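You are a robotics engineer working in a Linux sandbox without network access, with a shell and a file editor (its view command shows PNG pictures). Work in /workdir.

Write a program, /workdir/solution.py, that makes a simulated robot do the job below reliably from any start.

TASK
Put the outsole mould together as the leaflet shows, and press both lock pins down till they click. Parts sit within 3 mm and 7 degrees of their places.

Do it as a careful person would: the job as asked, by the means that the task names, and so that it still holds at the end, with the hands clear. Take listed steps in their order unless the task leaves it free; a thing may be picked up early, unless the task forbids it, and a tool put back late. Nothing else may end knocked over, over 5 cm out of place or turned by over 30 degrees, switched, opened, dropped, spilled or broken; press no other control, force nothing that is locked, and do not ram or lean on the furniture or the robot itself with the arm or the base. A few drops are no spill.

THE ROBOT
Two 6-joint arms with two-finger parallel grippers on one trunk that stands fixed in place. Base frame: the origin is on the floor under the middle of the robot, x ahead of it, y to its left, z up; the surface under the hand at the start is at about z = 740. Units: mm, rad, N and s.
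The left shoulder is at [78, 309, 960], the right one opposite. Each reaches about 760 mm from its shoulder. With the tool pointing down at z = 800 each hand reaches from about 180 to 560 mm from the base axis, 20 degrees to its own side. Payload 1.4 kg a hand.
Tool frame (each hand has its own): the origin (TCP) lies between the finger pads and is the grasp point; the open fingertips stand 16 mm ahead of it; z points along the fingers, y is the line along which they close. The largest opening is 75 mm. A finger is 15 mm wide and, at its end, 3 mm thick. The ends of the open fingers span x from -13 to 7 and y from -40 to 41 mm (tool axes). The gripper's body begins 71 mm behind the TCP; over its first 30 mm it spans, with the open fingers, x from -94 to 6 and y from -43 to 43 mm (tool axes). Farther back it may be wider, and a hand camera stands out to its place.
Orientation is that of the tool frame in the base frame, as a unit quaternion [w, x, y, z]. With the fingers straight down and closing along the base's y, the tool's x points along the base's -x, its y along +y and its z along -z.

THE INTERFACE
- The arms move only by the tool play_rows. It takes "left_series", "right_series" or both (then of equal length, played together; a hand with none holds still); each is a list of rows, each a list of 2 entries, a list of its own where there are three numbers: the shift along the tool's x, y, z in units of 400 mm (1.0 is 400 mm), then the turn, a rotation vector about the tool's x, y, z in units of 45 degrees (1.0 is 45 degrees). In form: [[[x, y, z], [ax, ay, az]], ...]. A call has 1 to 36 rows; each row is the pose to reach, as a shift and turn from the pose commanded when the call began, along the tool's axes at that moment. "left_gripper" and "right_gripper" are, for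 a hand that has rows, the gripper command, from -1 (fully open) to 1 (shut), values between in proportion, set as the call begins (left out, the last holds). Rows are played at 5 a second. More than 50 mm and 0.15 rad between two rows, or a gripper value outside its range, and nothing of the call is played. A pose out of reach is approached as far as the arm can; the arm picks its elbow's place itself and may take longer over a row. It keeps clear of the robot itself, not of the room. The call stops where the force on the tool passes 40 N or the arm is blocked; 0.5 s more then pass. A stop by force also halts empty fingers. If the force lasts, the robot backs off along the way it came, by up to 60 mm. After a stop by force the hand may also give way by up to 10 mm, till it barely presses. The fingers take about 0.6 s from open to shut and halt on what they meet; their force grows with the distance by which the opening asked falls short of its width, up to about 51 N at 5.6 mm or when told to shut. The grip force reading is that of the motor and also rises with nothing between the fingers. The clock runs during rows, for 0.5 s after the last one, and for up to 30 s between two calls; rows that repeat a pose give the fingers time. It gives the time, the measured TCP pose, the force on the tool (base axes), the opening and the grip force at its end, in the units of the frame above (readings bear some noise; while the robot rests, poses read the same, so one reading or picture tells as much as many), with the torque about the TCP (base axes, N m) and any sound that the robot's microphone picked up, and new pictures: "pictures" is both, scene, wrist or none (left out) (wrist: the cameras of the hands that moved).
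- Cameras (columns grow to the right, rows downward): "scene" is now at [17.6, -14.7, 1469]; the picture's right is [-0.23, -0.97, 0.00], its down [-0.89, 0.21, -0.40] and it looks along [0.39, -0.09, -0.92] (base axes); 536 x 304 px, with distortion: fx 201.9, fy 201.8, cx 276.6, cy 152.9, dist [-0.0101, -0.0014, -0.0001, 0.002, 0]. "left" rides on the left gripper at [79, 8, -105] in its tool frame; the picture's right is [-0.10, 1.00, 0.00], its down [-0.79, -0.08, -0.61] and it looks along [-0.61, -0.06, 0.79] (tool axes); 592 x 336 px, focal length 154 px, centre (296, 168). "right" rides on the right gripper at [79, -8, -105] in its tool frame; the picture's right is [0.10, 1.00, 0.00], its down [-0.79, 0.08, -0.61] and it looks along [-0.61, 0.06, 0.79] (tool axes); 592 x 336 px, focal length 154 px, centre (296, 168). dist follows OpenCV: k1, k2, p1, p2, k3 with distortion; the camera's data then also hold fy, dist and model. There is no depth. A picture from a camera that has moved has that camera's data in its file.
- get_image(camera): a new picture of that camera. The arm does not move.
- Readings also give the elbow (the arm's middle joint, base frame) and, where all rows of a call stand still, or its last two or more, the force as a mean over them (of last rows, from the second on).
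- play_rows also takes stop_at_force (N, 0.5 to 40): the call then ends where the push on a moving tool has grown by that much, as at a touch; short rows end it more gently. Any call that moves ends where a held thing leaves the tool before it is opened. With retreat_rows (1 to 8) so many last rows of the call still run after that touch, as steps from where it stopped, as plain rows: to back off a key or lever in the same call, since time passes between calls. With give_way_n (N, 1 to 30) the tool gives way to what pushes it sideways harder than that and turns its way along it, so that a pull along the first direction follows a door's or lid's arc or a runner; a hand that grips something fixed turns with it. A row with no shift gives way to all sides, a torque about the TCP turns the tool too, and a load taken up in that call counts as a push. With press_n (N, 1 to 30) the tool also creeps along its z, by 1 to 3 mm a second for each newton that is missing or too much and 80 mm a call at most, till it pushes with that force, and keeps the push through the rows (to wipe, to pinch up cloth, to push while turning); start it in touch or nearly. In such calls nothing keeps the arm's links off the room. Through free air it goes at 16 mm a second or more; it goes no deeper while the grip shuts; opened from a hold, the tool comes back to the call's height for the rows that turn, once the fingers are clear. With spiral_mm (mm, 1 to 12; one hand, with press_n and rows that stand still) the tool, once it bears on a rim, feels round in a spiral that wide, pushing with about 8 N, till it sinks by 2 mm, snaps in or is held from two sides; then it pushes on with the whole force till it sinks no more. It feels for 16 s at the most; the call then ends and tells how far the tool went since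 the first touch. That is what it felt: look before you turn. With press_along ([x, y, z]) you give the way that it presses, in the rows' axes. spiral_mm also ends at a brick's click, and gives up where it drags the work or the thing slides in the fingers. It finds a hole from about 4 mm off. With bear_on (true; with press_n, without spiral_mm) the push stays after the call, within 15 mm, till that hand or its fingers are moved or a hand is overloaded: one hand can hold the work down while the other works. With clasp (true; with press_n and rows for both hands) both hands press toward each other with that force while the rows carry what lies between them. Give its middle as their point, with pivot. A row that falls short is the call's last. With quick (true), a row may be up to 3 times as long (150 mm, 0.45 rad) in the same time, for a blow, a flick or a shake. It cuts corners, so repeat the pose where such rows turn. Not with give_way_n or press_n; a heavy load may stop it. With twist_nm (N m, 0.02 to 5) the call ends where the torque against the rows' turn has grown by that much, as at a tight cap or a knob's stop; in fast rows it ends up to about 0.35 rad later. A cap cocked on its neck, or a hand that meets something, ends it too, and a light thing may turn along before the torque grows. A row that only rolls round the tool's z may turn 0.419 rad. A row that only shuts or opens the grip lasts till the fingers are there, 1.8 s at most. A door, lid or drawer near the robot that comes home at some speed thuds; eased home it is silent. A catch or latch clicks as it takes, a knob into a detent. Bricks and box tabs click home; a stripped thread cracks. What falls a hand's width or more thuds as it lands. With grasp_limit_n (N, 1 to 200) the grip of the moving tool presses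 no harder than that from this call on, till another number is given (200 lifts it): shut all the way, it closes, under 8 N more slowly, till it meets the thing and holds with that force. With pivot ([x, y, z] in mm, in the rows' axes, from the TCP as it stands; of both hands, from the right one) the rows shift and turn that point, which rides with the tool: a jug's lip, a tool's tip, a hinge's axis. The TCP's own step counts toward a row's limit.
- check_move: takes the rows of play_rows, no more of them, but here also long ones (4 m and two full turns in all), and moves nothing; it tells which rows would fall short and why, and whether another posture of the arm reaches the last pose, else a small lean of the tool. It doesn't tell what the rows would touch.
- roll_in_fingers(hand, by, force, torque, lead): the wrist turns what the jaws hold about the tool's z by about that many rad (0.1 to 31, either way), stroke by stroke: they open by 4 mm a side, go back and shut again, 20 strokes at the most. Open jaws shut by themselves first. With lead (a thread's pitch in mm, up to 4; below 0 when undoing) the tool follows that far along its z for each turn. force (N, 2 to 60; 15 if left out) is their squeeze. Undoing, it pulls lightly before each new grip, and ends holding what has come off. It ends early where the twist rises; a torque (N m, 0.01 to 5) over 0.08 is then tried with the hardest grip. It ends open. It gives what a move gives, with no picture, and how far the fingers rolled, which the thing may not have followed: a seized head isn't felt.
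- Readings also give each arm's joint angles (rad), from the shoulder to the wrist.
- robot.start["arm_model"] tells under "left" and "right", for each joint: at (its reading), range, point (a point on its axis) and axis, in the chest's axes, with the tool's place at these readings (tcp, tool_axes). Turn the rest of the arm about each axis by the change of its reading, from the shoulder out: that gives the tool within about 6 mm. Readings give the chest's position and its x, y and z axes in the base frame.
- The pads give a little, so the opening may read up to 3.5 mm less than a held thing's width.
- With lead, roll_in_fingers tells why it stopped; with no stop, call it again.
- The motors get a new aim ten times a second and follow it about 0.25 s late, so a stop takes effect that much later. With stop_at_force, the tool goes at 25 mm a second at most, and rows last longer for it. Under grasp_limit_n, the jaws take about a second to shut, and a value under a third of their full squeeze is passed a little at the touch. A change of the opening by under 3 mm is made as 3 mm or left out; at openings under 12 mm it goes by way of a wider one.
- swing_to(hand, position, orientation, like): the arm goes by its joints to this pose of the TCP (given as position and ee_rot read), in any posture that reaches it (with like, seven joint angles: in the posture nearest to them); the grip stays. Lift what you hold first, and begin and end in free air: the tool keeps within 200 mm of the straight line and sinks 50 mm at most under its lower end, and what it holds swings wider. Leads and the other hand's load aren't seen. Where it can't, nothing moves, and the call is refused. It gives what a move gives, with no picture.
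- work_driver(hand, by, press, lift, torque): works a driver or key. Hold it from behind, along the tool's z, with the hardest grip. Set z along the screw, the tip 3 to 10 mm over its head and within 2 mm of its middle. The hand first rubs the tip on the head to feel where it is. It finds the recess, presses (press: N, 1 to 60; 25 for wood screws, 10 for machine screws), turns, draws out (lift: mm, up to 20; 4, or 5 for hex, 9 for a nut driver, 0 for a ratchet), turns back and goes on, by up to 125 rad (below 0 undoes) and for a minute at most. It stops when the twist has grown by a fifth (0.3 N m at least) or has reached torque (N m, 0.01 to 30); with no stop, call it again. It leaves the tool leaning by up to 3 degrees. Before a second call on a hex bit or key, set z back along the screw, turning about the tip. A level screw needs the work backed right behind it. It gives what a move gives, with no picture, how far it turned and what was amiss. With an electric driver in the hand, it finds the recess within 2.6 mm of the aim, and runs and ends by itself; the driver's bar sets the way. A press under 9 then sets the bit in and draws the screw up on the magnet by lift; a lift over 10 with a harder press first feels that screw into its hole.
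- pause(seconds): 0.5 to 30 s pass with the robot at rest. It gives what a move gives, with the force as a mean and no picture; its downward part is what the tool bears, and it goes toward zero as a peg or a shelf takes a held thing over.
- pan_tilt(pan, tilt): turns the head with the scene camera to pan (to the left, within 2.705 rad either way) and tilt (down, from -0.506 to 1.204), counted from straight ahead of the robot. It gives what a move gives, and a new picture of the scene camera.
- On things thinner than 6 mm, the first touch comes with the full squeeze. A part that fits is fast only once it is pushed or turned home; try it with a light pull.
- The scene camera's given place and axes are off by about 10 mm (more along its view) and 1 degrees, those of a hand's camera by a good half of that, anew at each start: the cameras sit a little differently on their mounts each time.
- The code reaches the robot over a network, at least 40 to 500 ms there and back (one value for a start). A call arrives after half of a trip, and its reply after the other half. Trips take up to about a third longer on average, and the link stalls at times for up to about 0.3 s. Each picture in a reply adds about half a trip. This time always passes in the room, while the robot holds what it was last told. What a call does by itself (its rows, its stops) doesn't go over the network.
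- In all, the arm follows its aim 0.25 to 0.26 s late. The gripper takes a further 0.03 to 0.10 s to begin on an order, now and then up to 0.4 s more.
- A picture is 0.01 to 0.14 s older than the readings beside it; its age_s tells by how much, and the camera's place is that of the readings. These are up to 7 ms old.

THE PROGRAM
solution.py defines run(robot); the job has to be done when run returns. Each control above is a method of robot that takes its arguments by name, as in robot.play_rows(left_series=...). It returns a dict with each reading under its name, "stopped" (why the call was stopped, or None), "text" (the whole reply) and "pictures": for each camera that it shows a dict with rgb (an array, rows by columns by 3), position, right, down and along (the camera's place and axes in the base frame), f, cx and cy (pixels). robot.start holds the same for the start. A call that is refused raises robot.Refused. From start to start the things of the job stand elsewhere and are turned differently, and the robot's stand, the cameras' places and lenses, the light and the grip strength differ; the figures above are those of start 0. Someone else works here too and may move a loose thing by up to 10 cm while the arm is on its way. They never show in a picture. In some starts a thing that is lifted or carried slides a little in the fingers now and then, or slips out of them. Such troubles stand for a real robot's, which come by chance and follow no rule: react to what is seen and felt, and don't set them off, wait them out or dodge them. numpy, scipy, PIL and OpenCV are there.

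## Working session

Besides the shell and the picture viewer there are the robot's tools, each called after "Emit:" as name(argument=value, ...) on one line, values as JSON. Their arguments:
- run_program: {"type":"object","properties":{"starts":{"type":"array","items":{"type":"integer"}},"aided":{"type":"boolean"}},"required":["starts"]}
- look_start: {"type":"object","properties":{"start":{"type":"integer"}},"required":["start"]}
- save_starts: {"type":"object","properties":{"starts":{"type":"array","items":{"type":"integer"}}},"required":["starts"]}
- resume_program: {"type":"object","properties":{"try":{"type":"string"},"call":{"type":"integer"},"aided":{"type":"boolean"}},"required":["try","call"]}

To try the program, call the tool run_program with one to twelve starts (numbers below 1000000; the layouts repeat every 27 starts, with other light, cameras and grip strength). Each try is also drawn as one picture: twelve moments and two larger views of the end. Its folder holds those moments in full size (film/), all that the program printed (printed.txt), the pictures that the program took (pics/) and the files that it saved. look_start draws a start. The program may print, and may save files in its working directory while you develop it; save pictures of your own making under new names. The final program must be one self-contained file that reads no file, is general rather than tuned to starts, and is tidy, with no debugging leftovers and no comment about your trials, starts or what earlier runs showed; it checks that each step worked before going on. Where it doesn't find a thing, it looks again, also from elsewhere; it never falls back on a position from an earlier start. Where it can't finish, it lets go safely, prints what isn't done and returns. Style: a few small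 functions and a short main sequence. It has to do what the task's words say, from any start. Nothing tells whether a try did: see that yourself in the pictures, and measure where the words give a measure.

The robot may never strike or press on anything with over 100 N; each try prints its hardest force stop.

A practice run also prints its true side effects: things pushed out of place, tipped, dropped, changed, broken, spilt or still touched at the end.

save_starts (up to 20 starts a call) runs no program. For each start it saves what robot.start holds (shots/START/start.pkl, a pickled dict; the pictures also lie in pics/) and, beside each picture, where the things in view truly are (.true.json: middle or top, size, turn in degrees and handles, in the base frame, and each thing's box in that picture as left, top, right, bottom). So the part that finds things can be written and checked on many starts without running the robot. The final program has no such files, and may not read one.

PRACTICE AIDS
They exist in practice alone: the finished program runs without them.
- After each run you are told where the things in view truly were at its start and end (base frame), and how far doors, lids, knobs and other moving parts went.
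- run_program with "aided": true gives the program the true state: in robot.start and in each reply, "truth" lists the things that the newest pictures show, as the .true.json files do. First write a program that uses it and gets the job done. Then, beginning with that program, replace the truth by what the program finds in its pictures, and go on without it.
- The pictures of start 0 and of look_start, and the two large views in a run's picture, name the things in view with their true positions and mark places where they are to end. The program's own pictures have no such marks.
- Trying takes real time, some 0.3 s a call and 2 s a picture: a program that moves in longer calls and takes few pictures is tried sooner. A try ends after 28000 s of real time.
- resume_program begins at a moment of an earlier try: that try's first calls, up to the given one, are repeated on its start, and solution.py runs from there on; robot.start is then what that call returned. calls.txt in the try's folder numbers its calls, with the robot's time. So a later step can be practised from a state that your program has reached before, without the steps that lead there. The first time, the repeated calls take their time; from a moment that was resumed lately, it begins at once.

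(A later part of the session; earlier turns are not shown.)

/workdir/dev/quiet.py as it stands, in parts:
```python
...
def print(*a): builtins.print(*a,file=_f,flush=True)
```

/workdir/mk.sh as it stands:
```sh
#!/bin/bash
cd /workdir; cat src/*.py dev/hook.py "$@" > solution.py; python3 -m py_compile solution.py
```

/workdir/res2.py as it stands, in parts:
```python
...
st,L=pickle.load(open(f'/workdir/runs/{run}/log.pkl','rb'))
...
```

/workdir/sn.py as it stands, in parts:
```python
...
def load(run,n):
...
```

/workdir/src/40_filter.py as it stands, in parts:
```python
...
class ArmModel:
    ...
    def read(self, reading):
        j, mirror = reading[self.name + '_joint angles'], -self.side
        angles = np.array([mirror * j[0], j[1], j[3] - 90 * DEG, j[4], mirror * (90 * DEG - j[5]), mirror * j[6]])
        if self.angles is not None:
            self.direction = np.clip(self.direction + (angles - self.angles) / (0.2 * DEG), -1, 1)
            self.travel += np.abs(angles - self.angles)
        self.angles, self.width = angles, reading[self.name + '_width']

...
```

```bash
cd /workdir && cat src/80_skills.py src/90_main.py
```

```text
# ---------------------------------------------------------------- picking and fitting

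# A seat is a place on another part. The part meets it entry mm higher up. half is half the width of
# what goes in, or below zero that of a hole which goes over a peg. Along x, apart points away from a
# neighbour, and snug to the end of the pocket against which the part is to lie. A lock pin's place is
# where its lock stops it until it is pressed.
Seat = collections.namedtuple('Seat', 'name on place entry half apart snug', defaults=(0, 0))
SEATS = [
    Seat('stamp', 'base', (STAMP_X, 0, 15.5), 7.5, 5.6),
    Seat('arch', 'base', (np.mean(PLATE_X['arch']), 0, POCKET_FLOOR), 13.5, -6.8),
    Seat('heel', 'base', (np.mean(PLATE_X['heel']), 0, POCKET_FLOOR), 5, 22, -1, -1),
    Seat('ball', 'base', (np.mean(PLATE_X['ball']), 0, POCKET_FLOOR), 5, 28, 1),
    Seat('toe', 'base', (np.mean(PLATE_X['toe']), 0, POCKET_FLOOR), 5, 28, 1, 1),
    Seat('filler', 'heel', (0, 0, 16), 8, -3.2, 0, -1),
    Seat('guide pin', 'base', (GUIDE_X, 0, 12), 16, 4.9),
    Seat('guide pin', 'base', (-GUIDE_X, 0, 12), 16, 4.9),
    Seat('frame', 'base', (0, 0, BASE_TOP), 40, -5.6),
    Seat('lid', 'base', (0, 0, 50), 18, -5.6),
    Seat('bush', 'lid', (BUSH_X, 0, 0.5), 7.5, 4.8),
    Seat('vent', 'lid', (VENT_X[1], 0, 0.5), 7.5, 3.1),
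    Seat('vent', 'lid', (VENT_X[0], 0, 0.5), 7.5, 3.1),
    Seat('lock pin', 'lid', (LOCK_X, 0, -15), 23, 3.4),
    Seat('lock pin', 'lid', (-LOCK_X, 0, -15), 23, 3.4)]
LOCKED_TIP = 16
ALONG_X, ALONG_Y = np.eye(3)[:2]
AT_GRIP = np.array([0.5, 0.4, 0.3, 0.7 * DEG, 0.7 * DEG, 2 * DEG])
IN_HAND = np.array([0.1, 0.1, 0.1, 0.3 * DEG, 0.1 * DEG, 0.2 * DEG])
AT_RELEASE = np.array([1.5, 1.5, 2, 2.5 * DEG, 2.5 * DEG, 1.5 * DEG])
IN_SEAT = np.array([0.6, 0.6, 0.2, 0.003, 0.003, 0.006])
IN_PLAY = np.array([1, 1, 0.1, 0.002, 0.002, 0.008])
PUSH = 3.5


def entering(seat, goal, way, lean, shift):
    """The pose of a part that leans towards a way with its low edge at the seat's mouth, shifted from there."""
    pivot = goal[:3, 3] + seat.half * way + seat.entry * UP
    return pose(pivot + shift, rotation(np.cross(UP, way) * lean)) @ pose(-pivot) @ raised(goal, seat.entry)


def view_line(tool):
    """The level direction in which the hand's camera looks."""
    return unit(np.cross(tool[:3, 1], UP))


def clicked(sounds):
    return 'snap' in sounds or 'click' in sounds


class Fitter(Cell):
    """Picks parts up and fits them."""

    def __init__(self, robot):
        super().__init__(robot)
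        self.fitted, self.locked, self.origin = {}, set(), None

    def place_of(self, seat):
        return self.named(seat.on)[0].pose @ pose(seat.place)

    def goal_of(self, seat, stance):
        return pose(self.place_of(seat)[:3, 3], stance[:3, :3])

    def loosen(self):
        """Allows for the play that the lid, with all that is in it, has on the guide pins."""
        for seat, thing in self.fitted.items():
            if 'lid' in (seat.name, seat.on):
                self.doubt(thing, IN_PLAY)

    def home_in(self, arm, target, tolerance, looks=3):
        """Moves and looks until the tool stands this near to the pose that target gives."""
        def miss():
            return norm(twist_between(arm.tool(), target())[:3] * (1, 1, 0.4))

        for _ in range(looks):
            for _ in range(4):
                arm.glide(target())
                if miss() < tolerance or miss() > 9:
                    break
            self.look(arm)
            if miss() < tolerance + 0.5:
                break
        if miss() > 6:
            raise Trouble(f'something is in the way of the {arm.name} hand')

    def pick(self, thing, hold):
        arm, turn = hold.arm, inverse(thing.pose) @ hold.start

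        def tool(height):
            return raised(thing.pose @ turn @ hold.grip, height)

        self.travel(arm, tool(35), hold.opening)
        if self.look(arm).shares[thing] < 0.25:
            self.suspects.add(thing)
            raise Trouble(f'the {thing.name} is not where it was')
        self.home_in(arm, lambda: tool(18), 1.5)
        self.home_in(arm, lambda: tool(0), 1.2, 2)
        arm.squeeze()
        if abs(arm.width + 1 - hold.width) > 4 or arm.width < EMPTY:
            arm.grip(max(arm.width + 10, hold.opening))
            self.doubt(thing, AT_RELEASE)
            raise Trouble(f'the {thing.name} is not between the fingers')
        thing.pose = self.origin = thing.pose @ turn
        self.hand_over(thing, arm)
        off = thing.pose @ hold.grip
        thing.pose = pose((0, -off[1, 3], 0)) @ thing.pose
        self.doubt(thing, AT_GRIP * (1 + 6 * norm(turn[:2, 2])))
        self.look(arm)
        arm.glide(raised(arm.tool(), 30))
        self.check_load(arm)

    def check_load(self, arm):
        """Sees from each camera at hand whether the held part has slid down or swung between the pads."""
        thing = arm.load
        slide = np.r_[0.4 * arm.tool()[2, :3], 0, 0, 0]
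        swing = carried_twist(pose((0, 0, 10)), thing.pose) @ (0, 0, 0, 0, (2 if self.watchers else 0.5) * DEG, 0)
        slip = np.c_[slide, swing, np.diag(IN_HAND)]
        self.doubt(thing, slip)
        for view in map(self.picture, [*self.watchers, arm]):
            share = self.look(view.arm, view).shares[thing]
            for scale in (4, 12) if 0 <= share < 0.75 else ():
                before = self.covariance.copy()
                self.doubt(thing, scale * slip)
                if self.observe(view, [thing], least=max(0.5, share + 0.2))[1]:
                    break
                self.covariance = before

    def ways_in(self, arm, seat, goal):
        """The directions in which the held part may be drawn into its seat, each with its lean; the best first.

        Where the seat is round they lie along the camera's view, in which places are least well known.
        """
        grip, found = inverse(arm.load.pose), []
        line = view_line(goal @ grip) if seat.name in (*ROUND, 'arch') else ALONG_Y

        def cost(way, lean):
            tools = np.array([entering(seat, goal, way, lean, way * along - 2 * UP) @ grip for along in (-8, 3)])
            return arm.strain(tools).max() - 5 * min(hand_clearance(tools, {arm.width}, self.standing()), 0)

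        full = math.copysign(min(12 * DEG, 1.75 / abs(seat.half)), seat.half)
        for way in (line, -line):
            found.append(min(((cost(way, full * share) + 12 * (1 - share), way, full * share) for share in (1, 0.7, 0.4)),
                             key=lambda option: option[0]))
        found.sort(key=lambda option: option[0])
        return [option[1:] for option in found if option[0] <= found[0][0] + 8]

    def hover(self, arm, tool, watched):
        """Brings the held part close over its seat; tool gives the pose for a height over the seat's mouth."""
        self.loosen()
        if norm(twist_between(arm.tool(), tool(12))[:2]) > 25:
            self.travel(arm, tool(28))
            self.check_load(arm)
        if watched:
            self.watch(arm)
        arm.glide(tool(13))
        arm.settle_aim()
        self.check_load(arm)
        self.home_in(arm, lambda: tool(3), 1, 2)

    def feel_in(self, arm, seat, stance, way, lean, aside, watched):
        """Leans the held part, draws its low edge over the seat until it catches, and rights it."""
        back, apart = -min(abs(seat.half) + 3.5, 8), seat.apart * ALONG_X

        def tool(along, up, leaning=1, gap=0):
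            shift = way * along + np.cross(UP, way) * aside + UP * up + apart * gap
            return entering(seat, self.goal_of(seat, stance), way, lean * leaning, shift) @ inverse(arm.load.pose)

        self.hover(arm, lambda up: tool(back, up, gap=4), watched)
        down, drag = -PUSH * UP - 1.5 * apart, 0.6 * PUSH * way
        arm.urge([(tool(back, 2), -apart, 2 + 2 * abs(seat.apart)), (tool(back, -1), down, 3), (tool(3, -2), down + drag, 12)])
        arm.urge([(arm.tool(), down + drag, 1), (tool(0, -3, 0), down + 0.5 * drag, 5), (tool(0, -5, 0), -PUSH * UP, 3)])

    def sink(self, arm, seat, goal):
        """Pushes the held part down into its seat, rocking it where it sticks; tells whether it went in."""
        thing = arm.load

        def offset():
            return thing.where()[:3, 3] - goal[:3, 3]

        def tool(shift, turn=0):
            return pose(shift) @ goal @ pose(axes=rot_z(turn)) @ inverse(thing.pose)

        for _ in range(8):
            height = offset()[2]
            if norm(offset()[:2]) > 6 or height < 0.5:
                break
            arm.urge([(arm.tool(), -PUSH * UP, 1), (tool(UP * max(height - 12, -2)), -PUSH * UP, 6)])
            if offset()[2] > max(height - 3, 1):
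                height = offset()[2]
                arm.urge([(tool(1.5 * way + UP * (height - 1), way[0] * DEG), 2.5 * (way - UP), 4)
                          for way in (ALONG_Y, -ALONG_Y, ALONG_X, -ALONG_X)] + [(tool(UP * (height - 3)), -PUSH * UP, 4)])
                if offset()[2] > height - 3:
                    break
        arm.settle_aim()
        self.check_load(arm)
        return norm(offset()[:2]) < 6 and offset()[2] < max(seat.entry - 10, seat.entry / 2)

    def insert(self, arm, seat, stance):
        """Feels the held part into its seat; the other hand watches the lid, and any part that missed once."""
        ways = itertools.cycle(self.ways_in(arm, seat, stance))
        for attempt, aside in enumerate((0, 0, 0, 1.5, -1.5, -1.5, 1.5)):
            self.feel_in(arm, seat, stance, *next(ways), aside * (not seat.apart), attempt or seat.name == 'lid')
            if self.sink(arm, seat, self.goal_of(seat, stance)):
                break
            arm.glide(raised(arm.tool(), self.place_of(seat)[2, 3] + seat.entry + 8 - arm.load.where()[2, 3]))
        else:
            raise Trouble(f'the {seat.name} does not go in')
        if seat.snug:
            arm.urge([(arm.tool(), 0 * UP, 1), (pose(3 * seat.snug * ALONG_X) @ arm.tool(), seat.snug * ALONG_X, 4)])
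            arm.settle_aim()
        if seat.name == 'lid':
            self.steer(arm, lambda: raised(self.place_of(seat), 3))
            self.set_down(arm, self.place_of(seat), 2)

    def steer(self, arm, target):
        """Moves and looks until the held part stands in the pose that target gives."""
        thing = arm.load
        for _ in range(3):
            arm.glide(target() @ inverse(thing.pose), 4)
            arm.creep(target() @ inverse(thing.pose), 2.5, (0.9, 0.9, 2.5))
            self.check_load(arm)
            miss = twist_between(thing.where(), target())
            if norm(miss[:2]) < 1.5 and norm(miss[3:5]) < 2 * DEG:
                break

    def set_down(self, arm, where, push):
        """Lowers the held part straight down to a pose; gives the height over it at which it was held up."""
        return -arm.creep(where @ inverse(arm.load.pose), push, (9, 9, 0.6))[2]

    def thread(self, arm, seat, stance):
        """Lowers a part upright into its hole in the lid; a lock pin goes on along the middle of the base's hole.

        Dragging the lid against the guide pins would jerk it, which throws the vents out.
        """
        def standing(spot, tip):
            return pose((*spot[:2], tip), stance[:3, :3])

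        def over_hole(tip):
            return standing(self.place_of(seat)[:3, 3], tip)

        self.loosen()
        self.travel(arm, over_hole(LID_TOP + 22) @ inverse(arm.load.pose))
        self.watch(arm)
        self.check_load(arm)
        for _ in range(5):
            self.steer(arm, lambda: over_hole(LID_TOP + 5))
            if self.set_down(arm, over_hole(LID_TOP - 7), 3) < 2.5:
                break
            self.loosen()
        else:
            return self.insert(arm, seat, stance)
        if seat.name == 'lock pin':
            self.steer(arm, lambda: standing(seat.place, LID_TOP - 9))
            self.set_down(arm, standing(seat.place, LID_TOP - 24), 7)

    def put_down(self, arm, where):
        def tool(height):
            return raised(where, height) @ inverse(arm.load.pose)

        self.travel(arm, tool(20))
        arm.settle_aim()
        self.check_load(arm)
        arm.urge([(tool(0), np.zeros(3), 5), (tool(-1.5), -1.5 * UP, 3)])
        arm.settle_aim()

    def release(self, arm):
        thing = arm.load
        self.hand_over(thing, None)
        arm.grip(min(arm.width + 8, OPEN))
        self.doubt(thing, AT_RELEASE)
        arm.glide(raised(arm.tool(), 30))
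        arm.settle_aim()
        views = [self.look(eye) for eye in (*self.watchers, arm)]
        self.eyes.append((views[-1].camera[:3, 3], thing.top()))
        if 0 <= max(view.shares[thing] for view in views) < 0.3:
            self.fallen.add(thing.name)
            self.suspects.add(thing)

    def recover(self):
        """Gets the working hand empty and clear after a step that failed."""
        arm, thing = self.arm, self.arm.load
        arm.read(arm.robot.pause(seconds=1))
        if thing and arm.width < EMPTY:
            self.hand_over(thing, None)
            self.fallen.add(thing.name)
            self.forget(thing)
        arm.settle_aim()
        arm.glide(raised(arm.tool(), max(110 - arm.tool()[2, 3], 10)))
        if arm.load:
            rest = pose(axes=thing.where()[:3, :3])
            rest = pose(axes=rot_z(heading(rest))) if rest[2, 2] > 0.8 else rest
            spots = list(free_spots(self, thing, raised(rest, -moved(rest, thing.corners)[:, 2].min())))
            spots = [self.origin] if moved(self.origin, thing.corners)[:, 2].min() < 5 else spots
            if not spots:
                raise Trouble(f'there is no room to put the {thing.name} down')
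            self.put_down(arm, min(spots, key=lambda where: arm.strain(where @ inverse(thing.pose))))
            self.release(arm)

    def plan(self, thing, seat):
        """The hold for the next leg of a part's way to a seat; a like seat or the table may serve for a new grip."""
        start, goal = Site(self, thing, thing.pose), Site(self, thing, self.place_of(seat), seat)
        hold = first_hold(start, [], goal)
        if not hold or hold.cost > 12:
            twins = [Site(self, thing, self.place_of(twin), twin) for twin in SEATS if twin.name == seat.name
                     and twin is not seat and twin not in self.fitted and seat.name in RACK_SEATS]
            hold = first_hold(start, twins, goal)
            if not hold or seat.name not in RACK_SEATS:
                rest = rests(thing.name)[-1 if thing.name in RACK_SEATS else 0]
                hold = first_hold(start, [Site(self, thing, where) for where in free_spots(self, thing, rest)], goal)
        return hold

    def better_place(self, thing):
        """The shift that brings a part nearer to an arm and farther from its neighbours."""
        others, corners, middle = self.standing(thing), moved(thing.pose, thing.corners), moved(thing.pose, thing.middle)

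        def cost(shift):
            rooms = [clearance(corners + shift * share + 15 * UP, np.zeros(1), others) for share in (0.25, 0.5, 0.75, 1)]
            reach = min(norm((middle + shift - arm.root()[:3, 3])[:2]) for arm in self.arms)
            rolling = thing.name in ROUND and norm(np.cross(unit(shift), thing.pose[:3, 2]))
            return max(reach - 560, 0) / 4 - rooms[-1] - 5 * min(*rooms, 0) + 8 * rolling + max(-200 - middle[1] - shift[1], 0)

        return min((rot_z(turn) @ (70, 0, 0) for turn in np.arange(0, 360, 10) * DEG), key=cost)

    def drag(self, thing):
        """Presses the side of the shut fingertips on a part that no hand can take, and draws it to a better place."""
        def tool(touch, step):
            return pose(step) @ thing.pose @ touch

        shift, options = self.better_place(thing), []
        for prism, arm, turn, pitch, roll in itertools.product(thing.prisms, self.arms, range(-20, 21, 10), range(0, 66, 5), (-90, 90)):
            corners = moved(thing.pose, corner_points([prism]))
            crown = corners[corners[:, 2] > corners[:, 2].max() - 0.5].mean(0)
            axes = hand_axes(arm.bearing(crown) + turn * DEG, pitch * DEG) @ rot_z(roll * DEG)
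            touch = inverse(thing.pose) @ pose(crown - axes @ (0, 0, 16), axes)
            tools = np.array([tool(touch, step) for step in (25 * UP, -3 * UP, shift / 2, shift)])
            if (arm.strain(tools).max() < np.inf and hand_clearance(tools, {0}, self.standing(thing)) > 0
                    and hand_clearance([tool(touch, 4 * UP)], {0}, [thing]) > 0):
                options.append((arm.strain(tools).max() + pitch / 10 + 5 * thing.prisms.index(prism), arm, touch))
        if not options:
            raise Trouble(f'no hand can reach the {thing.name}')
        _, arm, touch = min(options, key=lambda option: option[0])
        self.travel(arm, tool(touch, 25 * UP), 0)
        self.look(arm)
        self.home_in(arm, lambda: tool(touch, 6 * UP), 1.5)
        down, along = -5 * UP, 2 * unit(shift)
        arm.urge([(tool(touch, 0 * UP), 0 * UP, 4), (tool(touch, -UP), down, 3), (tool(touch, shift - UP), down + along, 22)])
        arm.settle_aim()
        arm.glide(raised(arm.tool(), 25))
        thing.pose = pose(shift) @ thing.pose

    def is_seated(self, thing, seat):
        """Tells whether a part lies in its seat; where it seems not to, it is looked at from further sides."""
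        wide, high = (5, 11) if thing.name == 'lock pin' else (3.2, 2.2)
        self.loosen()
        for _ in range(3):
            self.doubt(thing, AT_RELEASE / 2)
            share = self.look_at(thing.top(), 130 + thing.extent[0] / 2).shares[thing]
            twist = twist_between(self.place_of(seat), thing.pose)
            upright = thing.pose[2, 2] > math.cos(6 * DEG) and (thing.name in ROUND or abs(twist[5]) < 6 * DEG)
            if share > 0.2 and norm(twist[:2]) < wide and twist[2] < high and upright:
                return True
        return False

    def press(self, pin):
        """Presses a lock pin with the shut fingertips, harder and harder; tells whether it is home."""
        def tool(axes, tip):
            return pose((*pin.top()[:2], tip + pin.prisms[0].top) - axes @ FINGERTIP, axes)

        options = [(arm, hand_axes(arm.bearing(pin.pose[:3, 3]), pitch * DEG), pitch)
                   for arm in self.arms for pitch in range(10, 50, 5)]
        arm, axes, _ = min(options, key=lambda option: option[0].strain(tool(option[1], 50)) + option[2] / 5)
        self.travel(arm, tool(axes, pin.pose[2, 3] + 20), 0)
        arm.settle_aim()
        self.look(arm)
        self.home_in(arm, lambda: tool(axes, pin.pose[2, 3] + 5), 1)
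        arm.heard, touch, force = '', tool(axes, pin.pose[2, 3] - 1), 0
        with contextlib.suppress(Trouble):
            arm.urge([(touch, 0 * UP, 5)])
            while force < 50 and not clicked(arm.heard):
                touch = raised(touch, arm.tool()[2, 3] - touch[2, 3])
                arm.urge([(touch, -force * UP, 1), (touch, -(force + 4) * UP, 4)])
                force += 4
            arm.urge([(touch, -force * UP, 1), (arm.tool(), 0 * UP, 1 + force // 3)])
        arm.settle_aim()
        arm.glide(tool(axes, 55))
        if clicked(arm.heard):
            pin.pose = raised(pin.pose, LOCKED_TIP - pin.pose[2, 3])
        self.doubt(pin, np.array([0.5, 0.5, 4, 0.02, 0.02, 0]))
        self.look(arm)
        return clicked(arm.heard) or pin.pose[2, 3] < LOCKED_TIP + 2

    def loose(self, names):
        return [thing for thing in self.things if thing.name in names and thing not in self.fitted.values()]

    def locate(self, seat):
        """Finds the part for a seat afresh, as it may have been moved or mistaken for a like one."""
        def nearest():
            return min(self.loose([seat.name]), key=lambda thing: norm(thing.pose[:2, 3] - self.place_of(seat)[:2, 3]))

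        doubtful = self.suspects | ({nearest()} if self.loose([seat.name]) else set())
        for thing in self.loose([seat.name for seat in SEATS]):
            on_table = moved(thing.pose, thing.corners)[:, 2].min() < 5
            if thing in doubtful and on_table or thing in self.suspects and thing.name in self.fallen:
                self.forget(thing)
        self.survey(self.missing)
        for _ in range(3):
            self.survey([seat.name])
            if self.loose([seat.name]):
                return nearest()
            for thing in self.loose(LOOSE['green'] if seat.name in LOOSE['green'] else []):
                self.forget(thing)
        raise Trouble(f'the {seat.name} is not to be found')

    def bring(self, seat):
        """Takes the part for a seat there, or one leg of the way."""
        thing = self.locate(seat)
        hold = self.plan(thing, seat)
        if not hold:
            return self.drag(thing)
        self.pick(thing, hold)
        if hold.seat:
            (self.thread if seat.on == 'lid' else self.insert)(hold.arm, hold.seat, hold.goal)
        else:
            self.put_down(hold.arm, hold.goal)
        self.release(hold.arm)
        if hold.seat is seat and self.is_seated(thing, seat):
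            self.fitted[seat] = thing
            if seat.name != 'lock pin':
                thing.pose = self.place_of(seat)
                self.doubt(thing, IN_SEAT, afresh=True)

    def fit(self, seat):
        for _ in range(8):
            try:
                self.bring(seat)
            except Trouble:
                self.recover()
            if seat in self.fitted:
                return
        raise Trouble(f'the {seat.name} is not in its place')

    def mend(self):
        """Looks whether the parts in the lid are still there, and puts back any that was shaken out."""
        for seat in SEATS:
            if seat.on == 'lid' and seat.name != 'lock pin':
                thing = self.fitted[seat]
                if not self.is_seated(thing, seat):
                    self.fallen.add(thing.name)
                    self.forget(self.fitted.pop(seat))
                    self.fit(seat)

    def lock(self, seat):
        for _ in range(3):
            try:
                if self.press(self.fitted[seat]):
                    return self.locked.add(seat)
            except Trouble:
                self.recover()
        raise Trouble('a lock pin does not click')


# ---------------------------------------------------------------- the job

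LOCKS = [seat for seat in SEATS if seat.name == 'lock pin']


def assemble(cell):
    cell.get_ready()
    for seat in SEATS:
        cell.fit(seat)
    cell.mend()
    for seat in LOCKS:
        cell.lock(seat)
    cell.mend()


def run(robot):
    cell = Fitter(robot)
    try:
        assemble(cell)
    except Trouble as trouble:
        unfitted = [seat.name for seat in SEATS if seat not in cell.fitted]
        print(f'Not finished, as {trouble}. Not in place: {", ".join(unfitted) or "nothing"}. '
              f'Lock pins not pressed home: {len(LOCKS) - len(cell.locked)}.')
        with contextlib.suppress(Trouble):
            cell.recover()
    with contextlib.suppress(Trouble):
        cell.park(cell.arm)
```

```bash
cd /workdir && cat dev/hook.py dev/full.py an.py lg.sh res2.py
```

```text
# ======== development harness
import builtins, pickle, sys, time, traceback
np.set_printoptions(precision=2, suppress=True, linewidth=200)
_out = open('out.txt', 'w')
LOG = []
import re
def dbg(*a): builtins.print(f'[{len(LOG)}]', re.sub(r'(?<=[\[ ]) +','',' '.join(map(str,a))), file=_out, flush=True)
KEYS=set()
class Tap:
    def __init__(s, robot): s._r = robot; s.start = robot.start; s.Refused = robot.Refused; s.last = robot.start
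    def __getattr__(s, name):
        f = getattr(s._r, name)
        def call(**kw):
            try: o = f(**kw)
            except s.Refused as e:
                LOG.append((name, kw, {'refused': str(e)})); dbg('REFUSED', name, e); raise
            LOG.append((name, kw, o)); s.last = o
            if o.get('stopped'): dbg('STOPPED', o['stopped'][:150])
            for line in o['text'].split('\n'):
                if name!='check_move' and re.search('heard|reach',line): dbg('SOUND',line[:150])
            return o
        return call
NAMES={'heel tread plate':'heel','arch tread plate':'arch','ball tread plate':'ball','toe tread plate':'toe','size stamp':'stamp','heel filler':'filler','mould frame':'frame','mould lid':'lid','guide pin':'guide pin','air vent':'vent','pouring bush':'bush','lock pin':'lock pin'}
TAP=[]
def all_truth():
    for o in [TAP[0].start]+[l[2] for l in LOG]:
        t=o.get('truth') or []
        yield from (t['things'] if isinstance(t,dict) else t)
BASE=[]
def base_centre():
    if BASE: return BASE[0]
    for t in all_truth():
        if t['name']=='pouring bush': return np.array([t['centre'][0]+104,t['centre'][1]-324.7,740])
def truth_of(thing):
    B=base_centre(); m=moved(thing.where(),thing.middle)
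    if B is None: return ''
    t=TAP[0].last.get('truth') or []
    c=[(rot_z(90*DEG)@(t['centre']-B),t) for t in (t['things'] if isinstance(t,dict) else t) if NAMES.get(t['name'])==thing.name]
    if not c: return ''
    p,t=min(c,key=lambda x:norm(x[0]-m)); return f"true err {np.round(m-p,1)} yaw {t['yaw']+90:.0f} tilt {t['tilt']}"
def show(thing):
    w=thing.where(); return f"{thing.name} {np.round(w[:3,3],1)} yaw {heading(w)/DEG:.1f} up {np.round(w[:2,2]/DEG,1)} {truth_of(thing)}"
def drawview(world,view,things,scale=2,gain=1.2):
    im=cv2.resize(np.clip(view.rgb[...,::-1]*gain,0,255).astype(np.uint8),None,fx=scale,fy=scale,interpolation=cv2.INTER_CUBIC)
    for t in things:
        rows,tones=world.visible_edges(view,t) if t.prisms[0].tone else ([],0)
        if t.name=='leaflet':
            for x,y in view.pixels(moved(t.pose,t.corners[len(t.corners)//2:])): cv2.circle(im,(int(x*scale),int(y*scale)),1,(255,0,0),-1)
        if not len(rows): continue
        px=view.pixels(rows[:,0]); r,n,o,c,s=world.measure(view,t,world.covariance,0)
        for (x,y),oo,cc in zip(px,o,c):
            cv2.circle(im,(int(((x+.5)*scale-.5)*16),int(((y+.5)*scale-.5)*16)),12,(0,255,0) if cc>.3 and abs(oo)<1 else (0,0,255),-1,cv2.LINE_AA,4)
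    return im
def wrap(cls,name):
    def deco(f):
        old=getattr(cls,name); setattr(cls,name,lambda s,*a,**k:f(old,s,*a,**k))
    return deco
@wrap(Cell,'look')
def _(old,s,arm,*a,**k):
    E={k:x.copy() for k,x in arm.errors.items()}; v=old(s,arm,*a,**k); E,arm.errors=arm.errors,E; T=arm.tool(); arm.errors=E; e=twist_between(T,arm.tool())
    dbg('look',arm.name[0],np.round(arm.tool()[:3,3]),'inn',np.round(e[:3],1),' '.join(f'{t.name[:3]}{g*100:.0f}' for t,g in v.shares.items() if g>=0),f'q3 {arm.angles[2]:.1f} |',rel(arm) if arm.load else rel(arm.other) if arm.other.load else '')
    cv2.imwrite(f'o{len(LOG):04d}.jpg',drawview(s,v,s.things)); return v
@wrap(Cell,'recognise')
def _(old,s,view,names,spot,radius,*x):
    o2=s.observe; R=[]
    def obs(v,th,*a,**k): g=o2(v,th,*a,**k); R.append(f'{th[0].name}@{heading(th[0].pose)/DEG:.0f}:{g[0][0]:.2f}'); return g
    s.observe=obs
    try: n,w=old(s,view,names,spot,radius,*x)
    finally: del s.observe
    dbg('  recognise',np.round(spot),' '.join(sorted(R,key=lambda r:-float(r.split(':')[1]))[:3]),'->',n and show(Thing(n,w))); return n,w
SNAP={}
@wrap(Cell,'picture')
def _(old,s,arm):
    v=old(s,arm)
    SNAP[len(LOG)]=dict(arm=arm.name,cov=np.float32(s.covariance),things=[(t.name,t.pose.copy(),t.holder and t.holder.name) for t in s.things],
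        arms={a.name:dict(errors={k:e.copy() for k,e in a.errors.items()},angles=a.angles,direction=a.direction,width=a.width,table_hue=a.table_hue,table_light=getattr(a,'table_light',None)) for a in s.arms})
    return v
_init=Trouble.__init__
def _tinit(s,*a): _init(s,*a); dbg('TROUBLE',*a)
Trouble.__init__=_tinit
def rel(arm):
    t=arm.load
    return f"{t.name} {np.round(t.where()[:3,3],1)} up {np.round(t.where()[:2,2]/DEG,1)} yaw {heading(t.where())/DEG:.1f} {truth_of(t).split(' yaw')[0][5:]}" if t else f"T {np.round(arm.tool()[:3,3],1)}"
WATCH=[]
def watch():
    t=TAP[0].last.get('truth') or []; B=base_centre(); out=''
    for x in (t['things'] if isinstance(t,dict) else t) if WATCH else ():
        n=NAMES.get(x['name']); p=rot_z(90*DEG)@(x['centre']-B)
        if n in('vent','guide pin','lock pin') and p[2]>30 and abs(p[1])<40 and p[0]*WATCH[0]>0 and abs(p[0])<150:
            out+=f"{n[0].upper()}({p[0]:.0f},{p[1]:.0f},{p[2]-30*(n=='lock pin'):.0f})t{x['tilt']}"+(f"y{x['yaw']:.0f} " if n=='vent' else ' ')
    return out
def force(arm): return np.round(rot_z(90*DEG)@TAP[0].last[arm.name+'_wrist_force'],1)
@wrap(Arm,'glide')
def _(old,s,tool,*a,**k):
    r=old(s,tool,*a,**k); e=twist_between(tool,s.tool()); dbg('  glide err',np.round(e[:3],1),np.round(e[3:]/DEG,1),'F',force(s),rel(s)); return r
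@wrap(Arm,'grip')
def _(old,s,w,**k):
    T=s.tool(); r=old(s,w,**k); dbg('  grip',round(w,1),'moved',np.round(s.tool()[:3,3]-T[:3,3],1),'w',s.width,rel(s),'leads',np.int32(s.leads.ravel()*1000)); return r
@wrap(Arm,'squeeze')
def _(old,s):
    T=s.tool(); old(s); dbg('  grip 0 moved',np.round(s.tool()[:3,3]-T[:3,3],1),'w',s.width,rel(s))
CHUNK=[0]
@wrap(Arm,'urge')
def _(old,s,steps,*a,**k):
    if CHUNK[0]:
        def play(aims,**kk):
            del s.play
            for i in range(0,len(aims),CHUNK[0]):
                r=s.play(aims[i:i+CHUNK[0]],**kk); dbg('     .',i+CHUNK[0],'F',force(s),rel(s))
            return r
        s.play=play
    r=old(s,steps,*a,**k)
    if QUIET[0]: QUIET.append('%.1f,%.1f,%.0f'%(*(s.load.where()-steps[-1][0]@s.load.pose)[:2,3],s.load.where()[2,3])+(f'F{norm(steps[-1][1]):.1f}' if norm(steps[-1][1])>.5 else '')); return r
    e=twist_between(steps[-1][0],s.tool()); dbg('  urge  lag',np.round(e[:3],1),np.round(e[3:]/DEG,1),'F',force(s),rel(s),watch()); return r
KIN=[]
@wrap(Arm,'read')
def _(old,s,r):
    old(s,r); KIN.append((len(LOG),s.name,getattr(s,'aim',s.angles).copy(),s.angles.copy(),np.r_[r[s.name+'_wrist_force'],r[s.name+'_torque']],r.get(s.name+'_mean force'),r['t']))
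def pitch_of(T): return round(math.atan2(-T[2,0],-T[2,2])/DEG)
def desc(h): return '-' if not h else f'{h.arm.name[0]} c{h.cost:.1f} w{h.width:.0f} p{pitch_of(h.start@h.grip)}/{pitch_of(h.goal@h.grip)} y{heading(-h.start@h.grip)/DEG:.0f}/{heading(-h.goal@h.grip)/DEG:.0f}'
def state(s):
    return dict(v2=1,cov=s.covariance.copy(),things=[(t.name,t.pose.copy(),t.holder and t.holder.name) for t in s.things],arm=s.arm.name,missing=list(s.missing),fallen=set(s.fallen),origin=s.origin,base=base_centre(),
      locked=[SEATS.index(k) for k in s.locked],fitted=[(SEATS.index(k),s.things.index(t)) for k,t in s.fitted.items()],
      arms={a.name:{k:v for k,v in pickle.loads(pickle.dumps({k:v for k,v in a.__dict__.items() if k not in('robot','load','other')})).items()} for a in s.arms})
def restore(robot,S):
    c=Fitter(robot); A={a.name:a for a in c.arms}
    for t in list(c.things): c.remove(t)
    for name,where,h in S['things']:
        t=c.add(name,where.copy(),np.zeros(6)); t.holder=A.get(h)
        if h: A[h].load=t
    c.locked={SEATS[i] for i in S.get('locked',())}; c.origin=S.get('origin')
    c.base=c.things[0]; c.covariance=S['cov']; c.arm=A[S['arm']]; c.missing=S['missing']; c.fallen=S.get('fallen',set()); BASE.extend([S['base']] if S.get('base') is not None else []); c.fitted={SEATS[i if 'v2' in S else {10:11,11:12,12:10}.get(i,i)]:c.things[j] for i,j in S['fitted']}
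    for h,d in S['arms'].items(): A[h].__dict__.update(d)
    if not c.named('robot'): c.add('robot',c.arms[0].root()@inverse(c.arms[0].shoulder),np.zeros(6))
    return c
CHECK={}
@wrap(Fitter,'fit')
def _(old,s,seat):
    CHECK[SEATS.index(seat)]=(len(LOG),state(s)); dbg('=====',SEATS.index(seat),seat.name,'t',TAP[0].last['t']); old(s,seat); dbg('===== done',show(s.fitted[seat]))
@wrap(Fitter,'plan')
def _(old,s,thing,seat):
    t0=time.time(); h=old(s,thing,seat)
    if not h: dbg('== no plan',show(thing)); return h
    dbg('== plan',show(thing),'|',desc(h),f'o{h.opening:.0f} tilt{(h.start@h.grip)[2,1]:.2f}','->',h.seat and h.seat.name,np.round(h.goal[:3,3]),f'{time.time()-t0:.1f}s'); return h
@wrap(Fitter,'feel_in')
def _(old,s,arm,seat,goal,way,lean,aside,w):
    dbg('== feel',seat.name,np.round(way[:2],1),round(lean/DEG),aside,'goal',np.round(s.place_of(seat)[:3,3],1)); old(s,arm,seat,goal,way,lean,aside,w)
@wrap(Fitter,'sink')
def _(old,s,*a):
    r=old(s,*a); dbg('== sunk',r,np.round(a[0].load.where()[:3,3]-a[2][:3,3],1),truth_of(a[0].load)); return r
@wrap(Fitter,'check_load')
def _(old,s,arm,*a):
    p=arm.load.pose.copy(); old(s,arm,*a); e=twist_between(p,arm.load.pose)
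    if norm(e[:3])>1.5 or norm(e[3:])>2*DEG: dbg('== slid',np.round(e[:3],1),np.round(e[3:]/DEG,1),rel(arm))
@wrap(Fitter,'drag')
def _(old,s,thing):
    CHECK['drag',len(LOG)]=(len(LOG),state(s)); dbg('== drag',show(thing)); old(s,thing); dbg('== dragged',show(thing))
@wrap(Fitter,'recover')
def _(old,s):
    dbg('== recover',s.arm.width); old(s)
@wrap(Fitter,'press')
def _(old,s,pin):
    CHECK['press',len(s.locked)]=(len(LOG),state(s)); WATCH[:]=[pin.pose[0,3]]; dbg('== press',show(pin)); r=old(s,pin); dbg('== pressed',r,show(pin),watch()); WATCH[:]=[]; return r
@wrap(Fitter,'is_seated')
def _(old,s,thing,seat):
    r=old(s,thing,seat); dbg('== seated',r,show(thing)); return r
real_run=run
@wrap(Fitter,'steer')
def _(old,s,arm,*a):
    old(s,arm,*a); dbg('== steered',rel(arm),watch())
@wrap(Fitter,'thread')
def _(old,s,arm,seat,stance):
    WATCH[:]=[seat.place[0]]; CHECK['thread',SEATS.index(seat)]=(len(LOG),state(s)); dbg('== thread')
    try: old(s,arm,seat,stance); dbg('== caught',rel(arm),watch())
    finally: WATCH[:]=[]
QUIET=[0]
@wrap(Arm,'creep')
def _(old,s,tool,push,tol):
    n=len(LOG); QUIET[:]=[1]
    try: r=old(s,tool,push,tol)
    finally: trace=QUIET[1:]; QUIET[:]=[0]
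    dbg('  creep',len(LOG)-n,np.round(-r,1),rel(s),watch(),' '.join(trace)); return r
@wrap(Fitter,'watch')
def _(old,s,arm):
    old(s,arm); dbg('== watch',[(np.round(w.tool()[:3,3]),round(w.gap(w.angles)),round(norm((w.tool()@w.mount())[:3,3]-arm.load.where()[:3,3])),round(math.acos(abs(w.tool()[:3,1]@arm.tool()[:3,1]))/DEG),pitch_of(w.tool())) for w in s.watchers])
@wrap(Fitter,'mend')
def _(old,s):
    CHECK['mend',len(s.locked)]=(len(LOG),state(s)); dbg('===== mend'); old(s)
def run(robot):
    tap = Tap(robot)
    TAP.append(tap)
    try: main(tap)
    except Exception:
        dbg(traceback.format_exc()[-700:]); builtins.print(traceback.format_exc()[-150:])
    finally: pickle.dump((dict(robot.start), LOG), open('log.pkl', 'wb')); pickle.dump(SNAP,open('snap.pkl','wb')); pickle.dump(KIN,open('kin.pkl','wb')); pickle.dump(CHECK,open('check.pkl','wb'))
main=real_run
import sys,re
for run in sys.argv[1:]:
    print('##',run); cur=None; out=[]; n0=0
    for l in open(f'/workdir/runs/{run}/out.txt'):
        m=re.match(r'\[(\d+)\] (.*)',l)
        if not m: out.append(l.strip()[:100]); continue
        n,t=int(m[1]),m[2]
        if t.startswith('===== done'):
            e=re.search(r'err \[(.*?)\].*tilt (\d+)',t); continue
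        if t.startswith('====='): out.append(f"\n{n}:{re.sub(r' t [0-9.]+','',t[6:])}")
        elif t.startswith('== plan'):
            h=re.search(r'\| (\w) c([\d.]+) w(\d+) p(\S+).*-> (\w+)',t); out.append(f'{h[1]}c{float(h[2]):.0f}w{h[3]}p{h[4]}'+('>T' if h[5]=='None' else ''))
        elif t.startswith('== sunk'): out.append('ok' if 'True' in t else f'x@{n}')
        elif t.startswith('== seated False'): out.append(f'UNSEATED@{n}')
        elif t.startswith('== slid'): out.append(f'slid@{n}')
        elif t.startswith('TROUBLE'): out.append(f'<{n} {t[8:60]}>')
        elif t.startswith('== drag '): out.append(f'DRAG@{n}')
        elif t.startswith('STOPPED'): out.append(f'STOP@{n}')
        elif t.startswith('== catch'): out.append(f'catch@{n}')
        elif t.startswith('== caught'): out.append(re.sub(r'.*\] (?=[GVL])','',t))
        elif t.startswith('== pressed'): out.append(f'pressed@{n} '+t.split()[2]+' '+re.sub(r'.*tilt \d+','',t))
        elif t.startswith('SOUND heard'): out.append(f'({t[13:30]})')
    print(' '.join(out).replace(' \n',' | '))
#!/bin/bash
# lg.sh run from to [pattern to drop]
awk -v a=$2 -v b=$3 -F'[][]' '$2>=a && $2<=b' /workdir/runs/$1/out.txt | grep -vE "${4:-glide err}" | sed -E 's/ leads \[.*//; s/ (lid|rac|fra|ven|bus|gui|loc)[0-9]+\b/&/g' | cut -c1-${W:-190}
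# res2.py run key exp.py : builds solution.py with STATE of a check point and an experiment file defining main
import pickle,sys,base64,zlib,os,numpy as np
run,key=sys.argv[1],eval(sys.argv[2]); n,S=pickle.load(open(f'/workdir/runs/{run}/check.pkl','rb'))[key]
st,L=pickle.load(open(f'/workdir/runs/{run}/log.pkl','rb'))
if S.get('base') is None:
    for o in [st]+[l[2] for l in L]:
        t=o.get('truth') or []
        b=[x for x in (t['things'] if isinstance(t,dict) else t) if x['name']=='pouring bush']
        if b: S['base']=np.array([b[0]['centre'][0]+104,b[0]['centre'][1]-324.7,740]); break
open('/workdir/dev/res.py','w').write(f"import base64,zlib\nSTATE=pickle.loads(zlib.decompress(base64.b64decode({base64.b64encode(zlib.compress(pickle.dumps(S)))!r})))\n")
os.system('/workdir/mk.sh dev/res.py '+' '.join(sys.argv[3:]))
print('resume',run,'at call',len(open(f'/workdir/runs/{run}/calls.txt').readlines())-len(L)+n)
```

```bash
cd /workdir && cp -r src src_bak4 && python3 - <<'E'
from ed import sub
import re
s=open('res.py').read()
s=s[:s.index("os.system(")]+'''os.system('/workdir/mk.sh '+os.environ.get('X','')+' dev/res.py'); L=pickle.load(open(f'/workdir/runs/{run}/log.pkl','rb'))[1]
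print('resume',run,'at call',len(open(f'/workdir/runs/{run}/calls.txt').readlines())-sum('refused' not in l[2] for l in L[n:]))
'''
open('res.py','w').write(s)
s=open('res2.py').read()
s=s.replace("-len(L)+n)","-sum('refused' not in l[2] for l in L[n:]))")
open('res2.py','w').write(s)
E
cat ed.py; python3 an.py 057_start2; grep -n "thread\|== press" runs/057_start2/out.txt | cut -c1-120
```

```text
def sub(p,*pairs):
    p='/workdir/'+p; s=open(p).read()
    for a,b in zip(pairs[::2],pairs[1::2]):
        assert a in s,(p,a); s=s.replace(a,b)
    open(p,'w').write(s)
def between(p,a,b,new):
    p='/workdir/'+p; s=open(p).read(); i=s.index(a); j=s.index(b,i) if b else len(s); open(p,'w').write(s[:i]+new+s[j:])
## 057_start2

0:9 lid <2 the left arm fell short: out of reach> lc4w12p15/15 ok | 58:10 bush lc3w24p5/5 G(-95,1,40)t3  | 96:11 vent lc4w13p20/20 V(57,-0,61)t2y-150 G(93,-0,40)t1  | 152:12 vent lc4w13p0/0 <171 the right arm fell short: out of reach> <173 the right arm fell short: out of reach> <175 the right arm fell short: out of reach> G(-95,1,40)t3 V(-67,1,60)t0y-60  | 195:13 lock pin lc15w7p5/5>T lc11w20p-35/55 slid@283 V(58,-0,60)t0y-150 G(94,-0,40)t0 L(120,-0,41)t2  | 320:14 lock pin lc8w20p-35/56 slid@338 slid@345 G(-94,0,40)t0 V(-65,0,60)t0y-60 L(-119,0,42)t1  | 397:mend (snap) pressed@421 True  V(58,-1,60)t0y-150 G(94,-0,40)t1 L(119,-0,16)t1  STOP@439 <440 the left arm fell short: stopped in row 5 (left hand> pressed@443 False  G(-94,-1,40)t2 V(-65,-1,60)t0y-60 L(-118,-1,35)t2  (snap) pressed@464 True  G(-94,0,40)t1 V(-65,-1,60)t0y-60 L(-119,0,16)t2  | 464:mend
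59:[71] == thread
91:[111] == thread
123:[168] == thread
176:[234] == thread
222:[334] == thread
263:[403] == press lock pin [117.6 -1.2 42.7] yaw 44.9 up [2.2 -1.4] true err [-1.5 -1. 2.7] yaw 211 tilt 2
280:[421] == pressed True lock pin [117.7 -0.9 15.4] yaw 44.8 up [1. -0.7] true err [-1. -1.2 0.4] yaw 212 tilt 1 V(58,-
281:[421] == press lock pin [-119.7 -0.4 42.4] yaw 74.2 up [1.2 0. ] true err [-0.4 -0.3 1.4] yaw 242 tilt 1
301:[443] == pressed False lock pin [-119.9 -0.5 34. ] yaw 74.2 up [1.6 -1.4] true err [-1.4 -0.2 -0. ] yaw 242 tilt 2 G
302:[443] == press lock pin [-119.9 -0.5 34. ] yaw 74.2 up [1.6 -1.4] true err [-1.4 -0.2 -0. ] yaw 242 tilt 2
322:[464] == pressed True lock pin [-120. -0.6 14.8] yaw 74.2 up [0.8 -1. ] true err [-0.8 -1.1 -0.2] yaw 242 tilt 2 G(-
```

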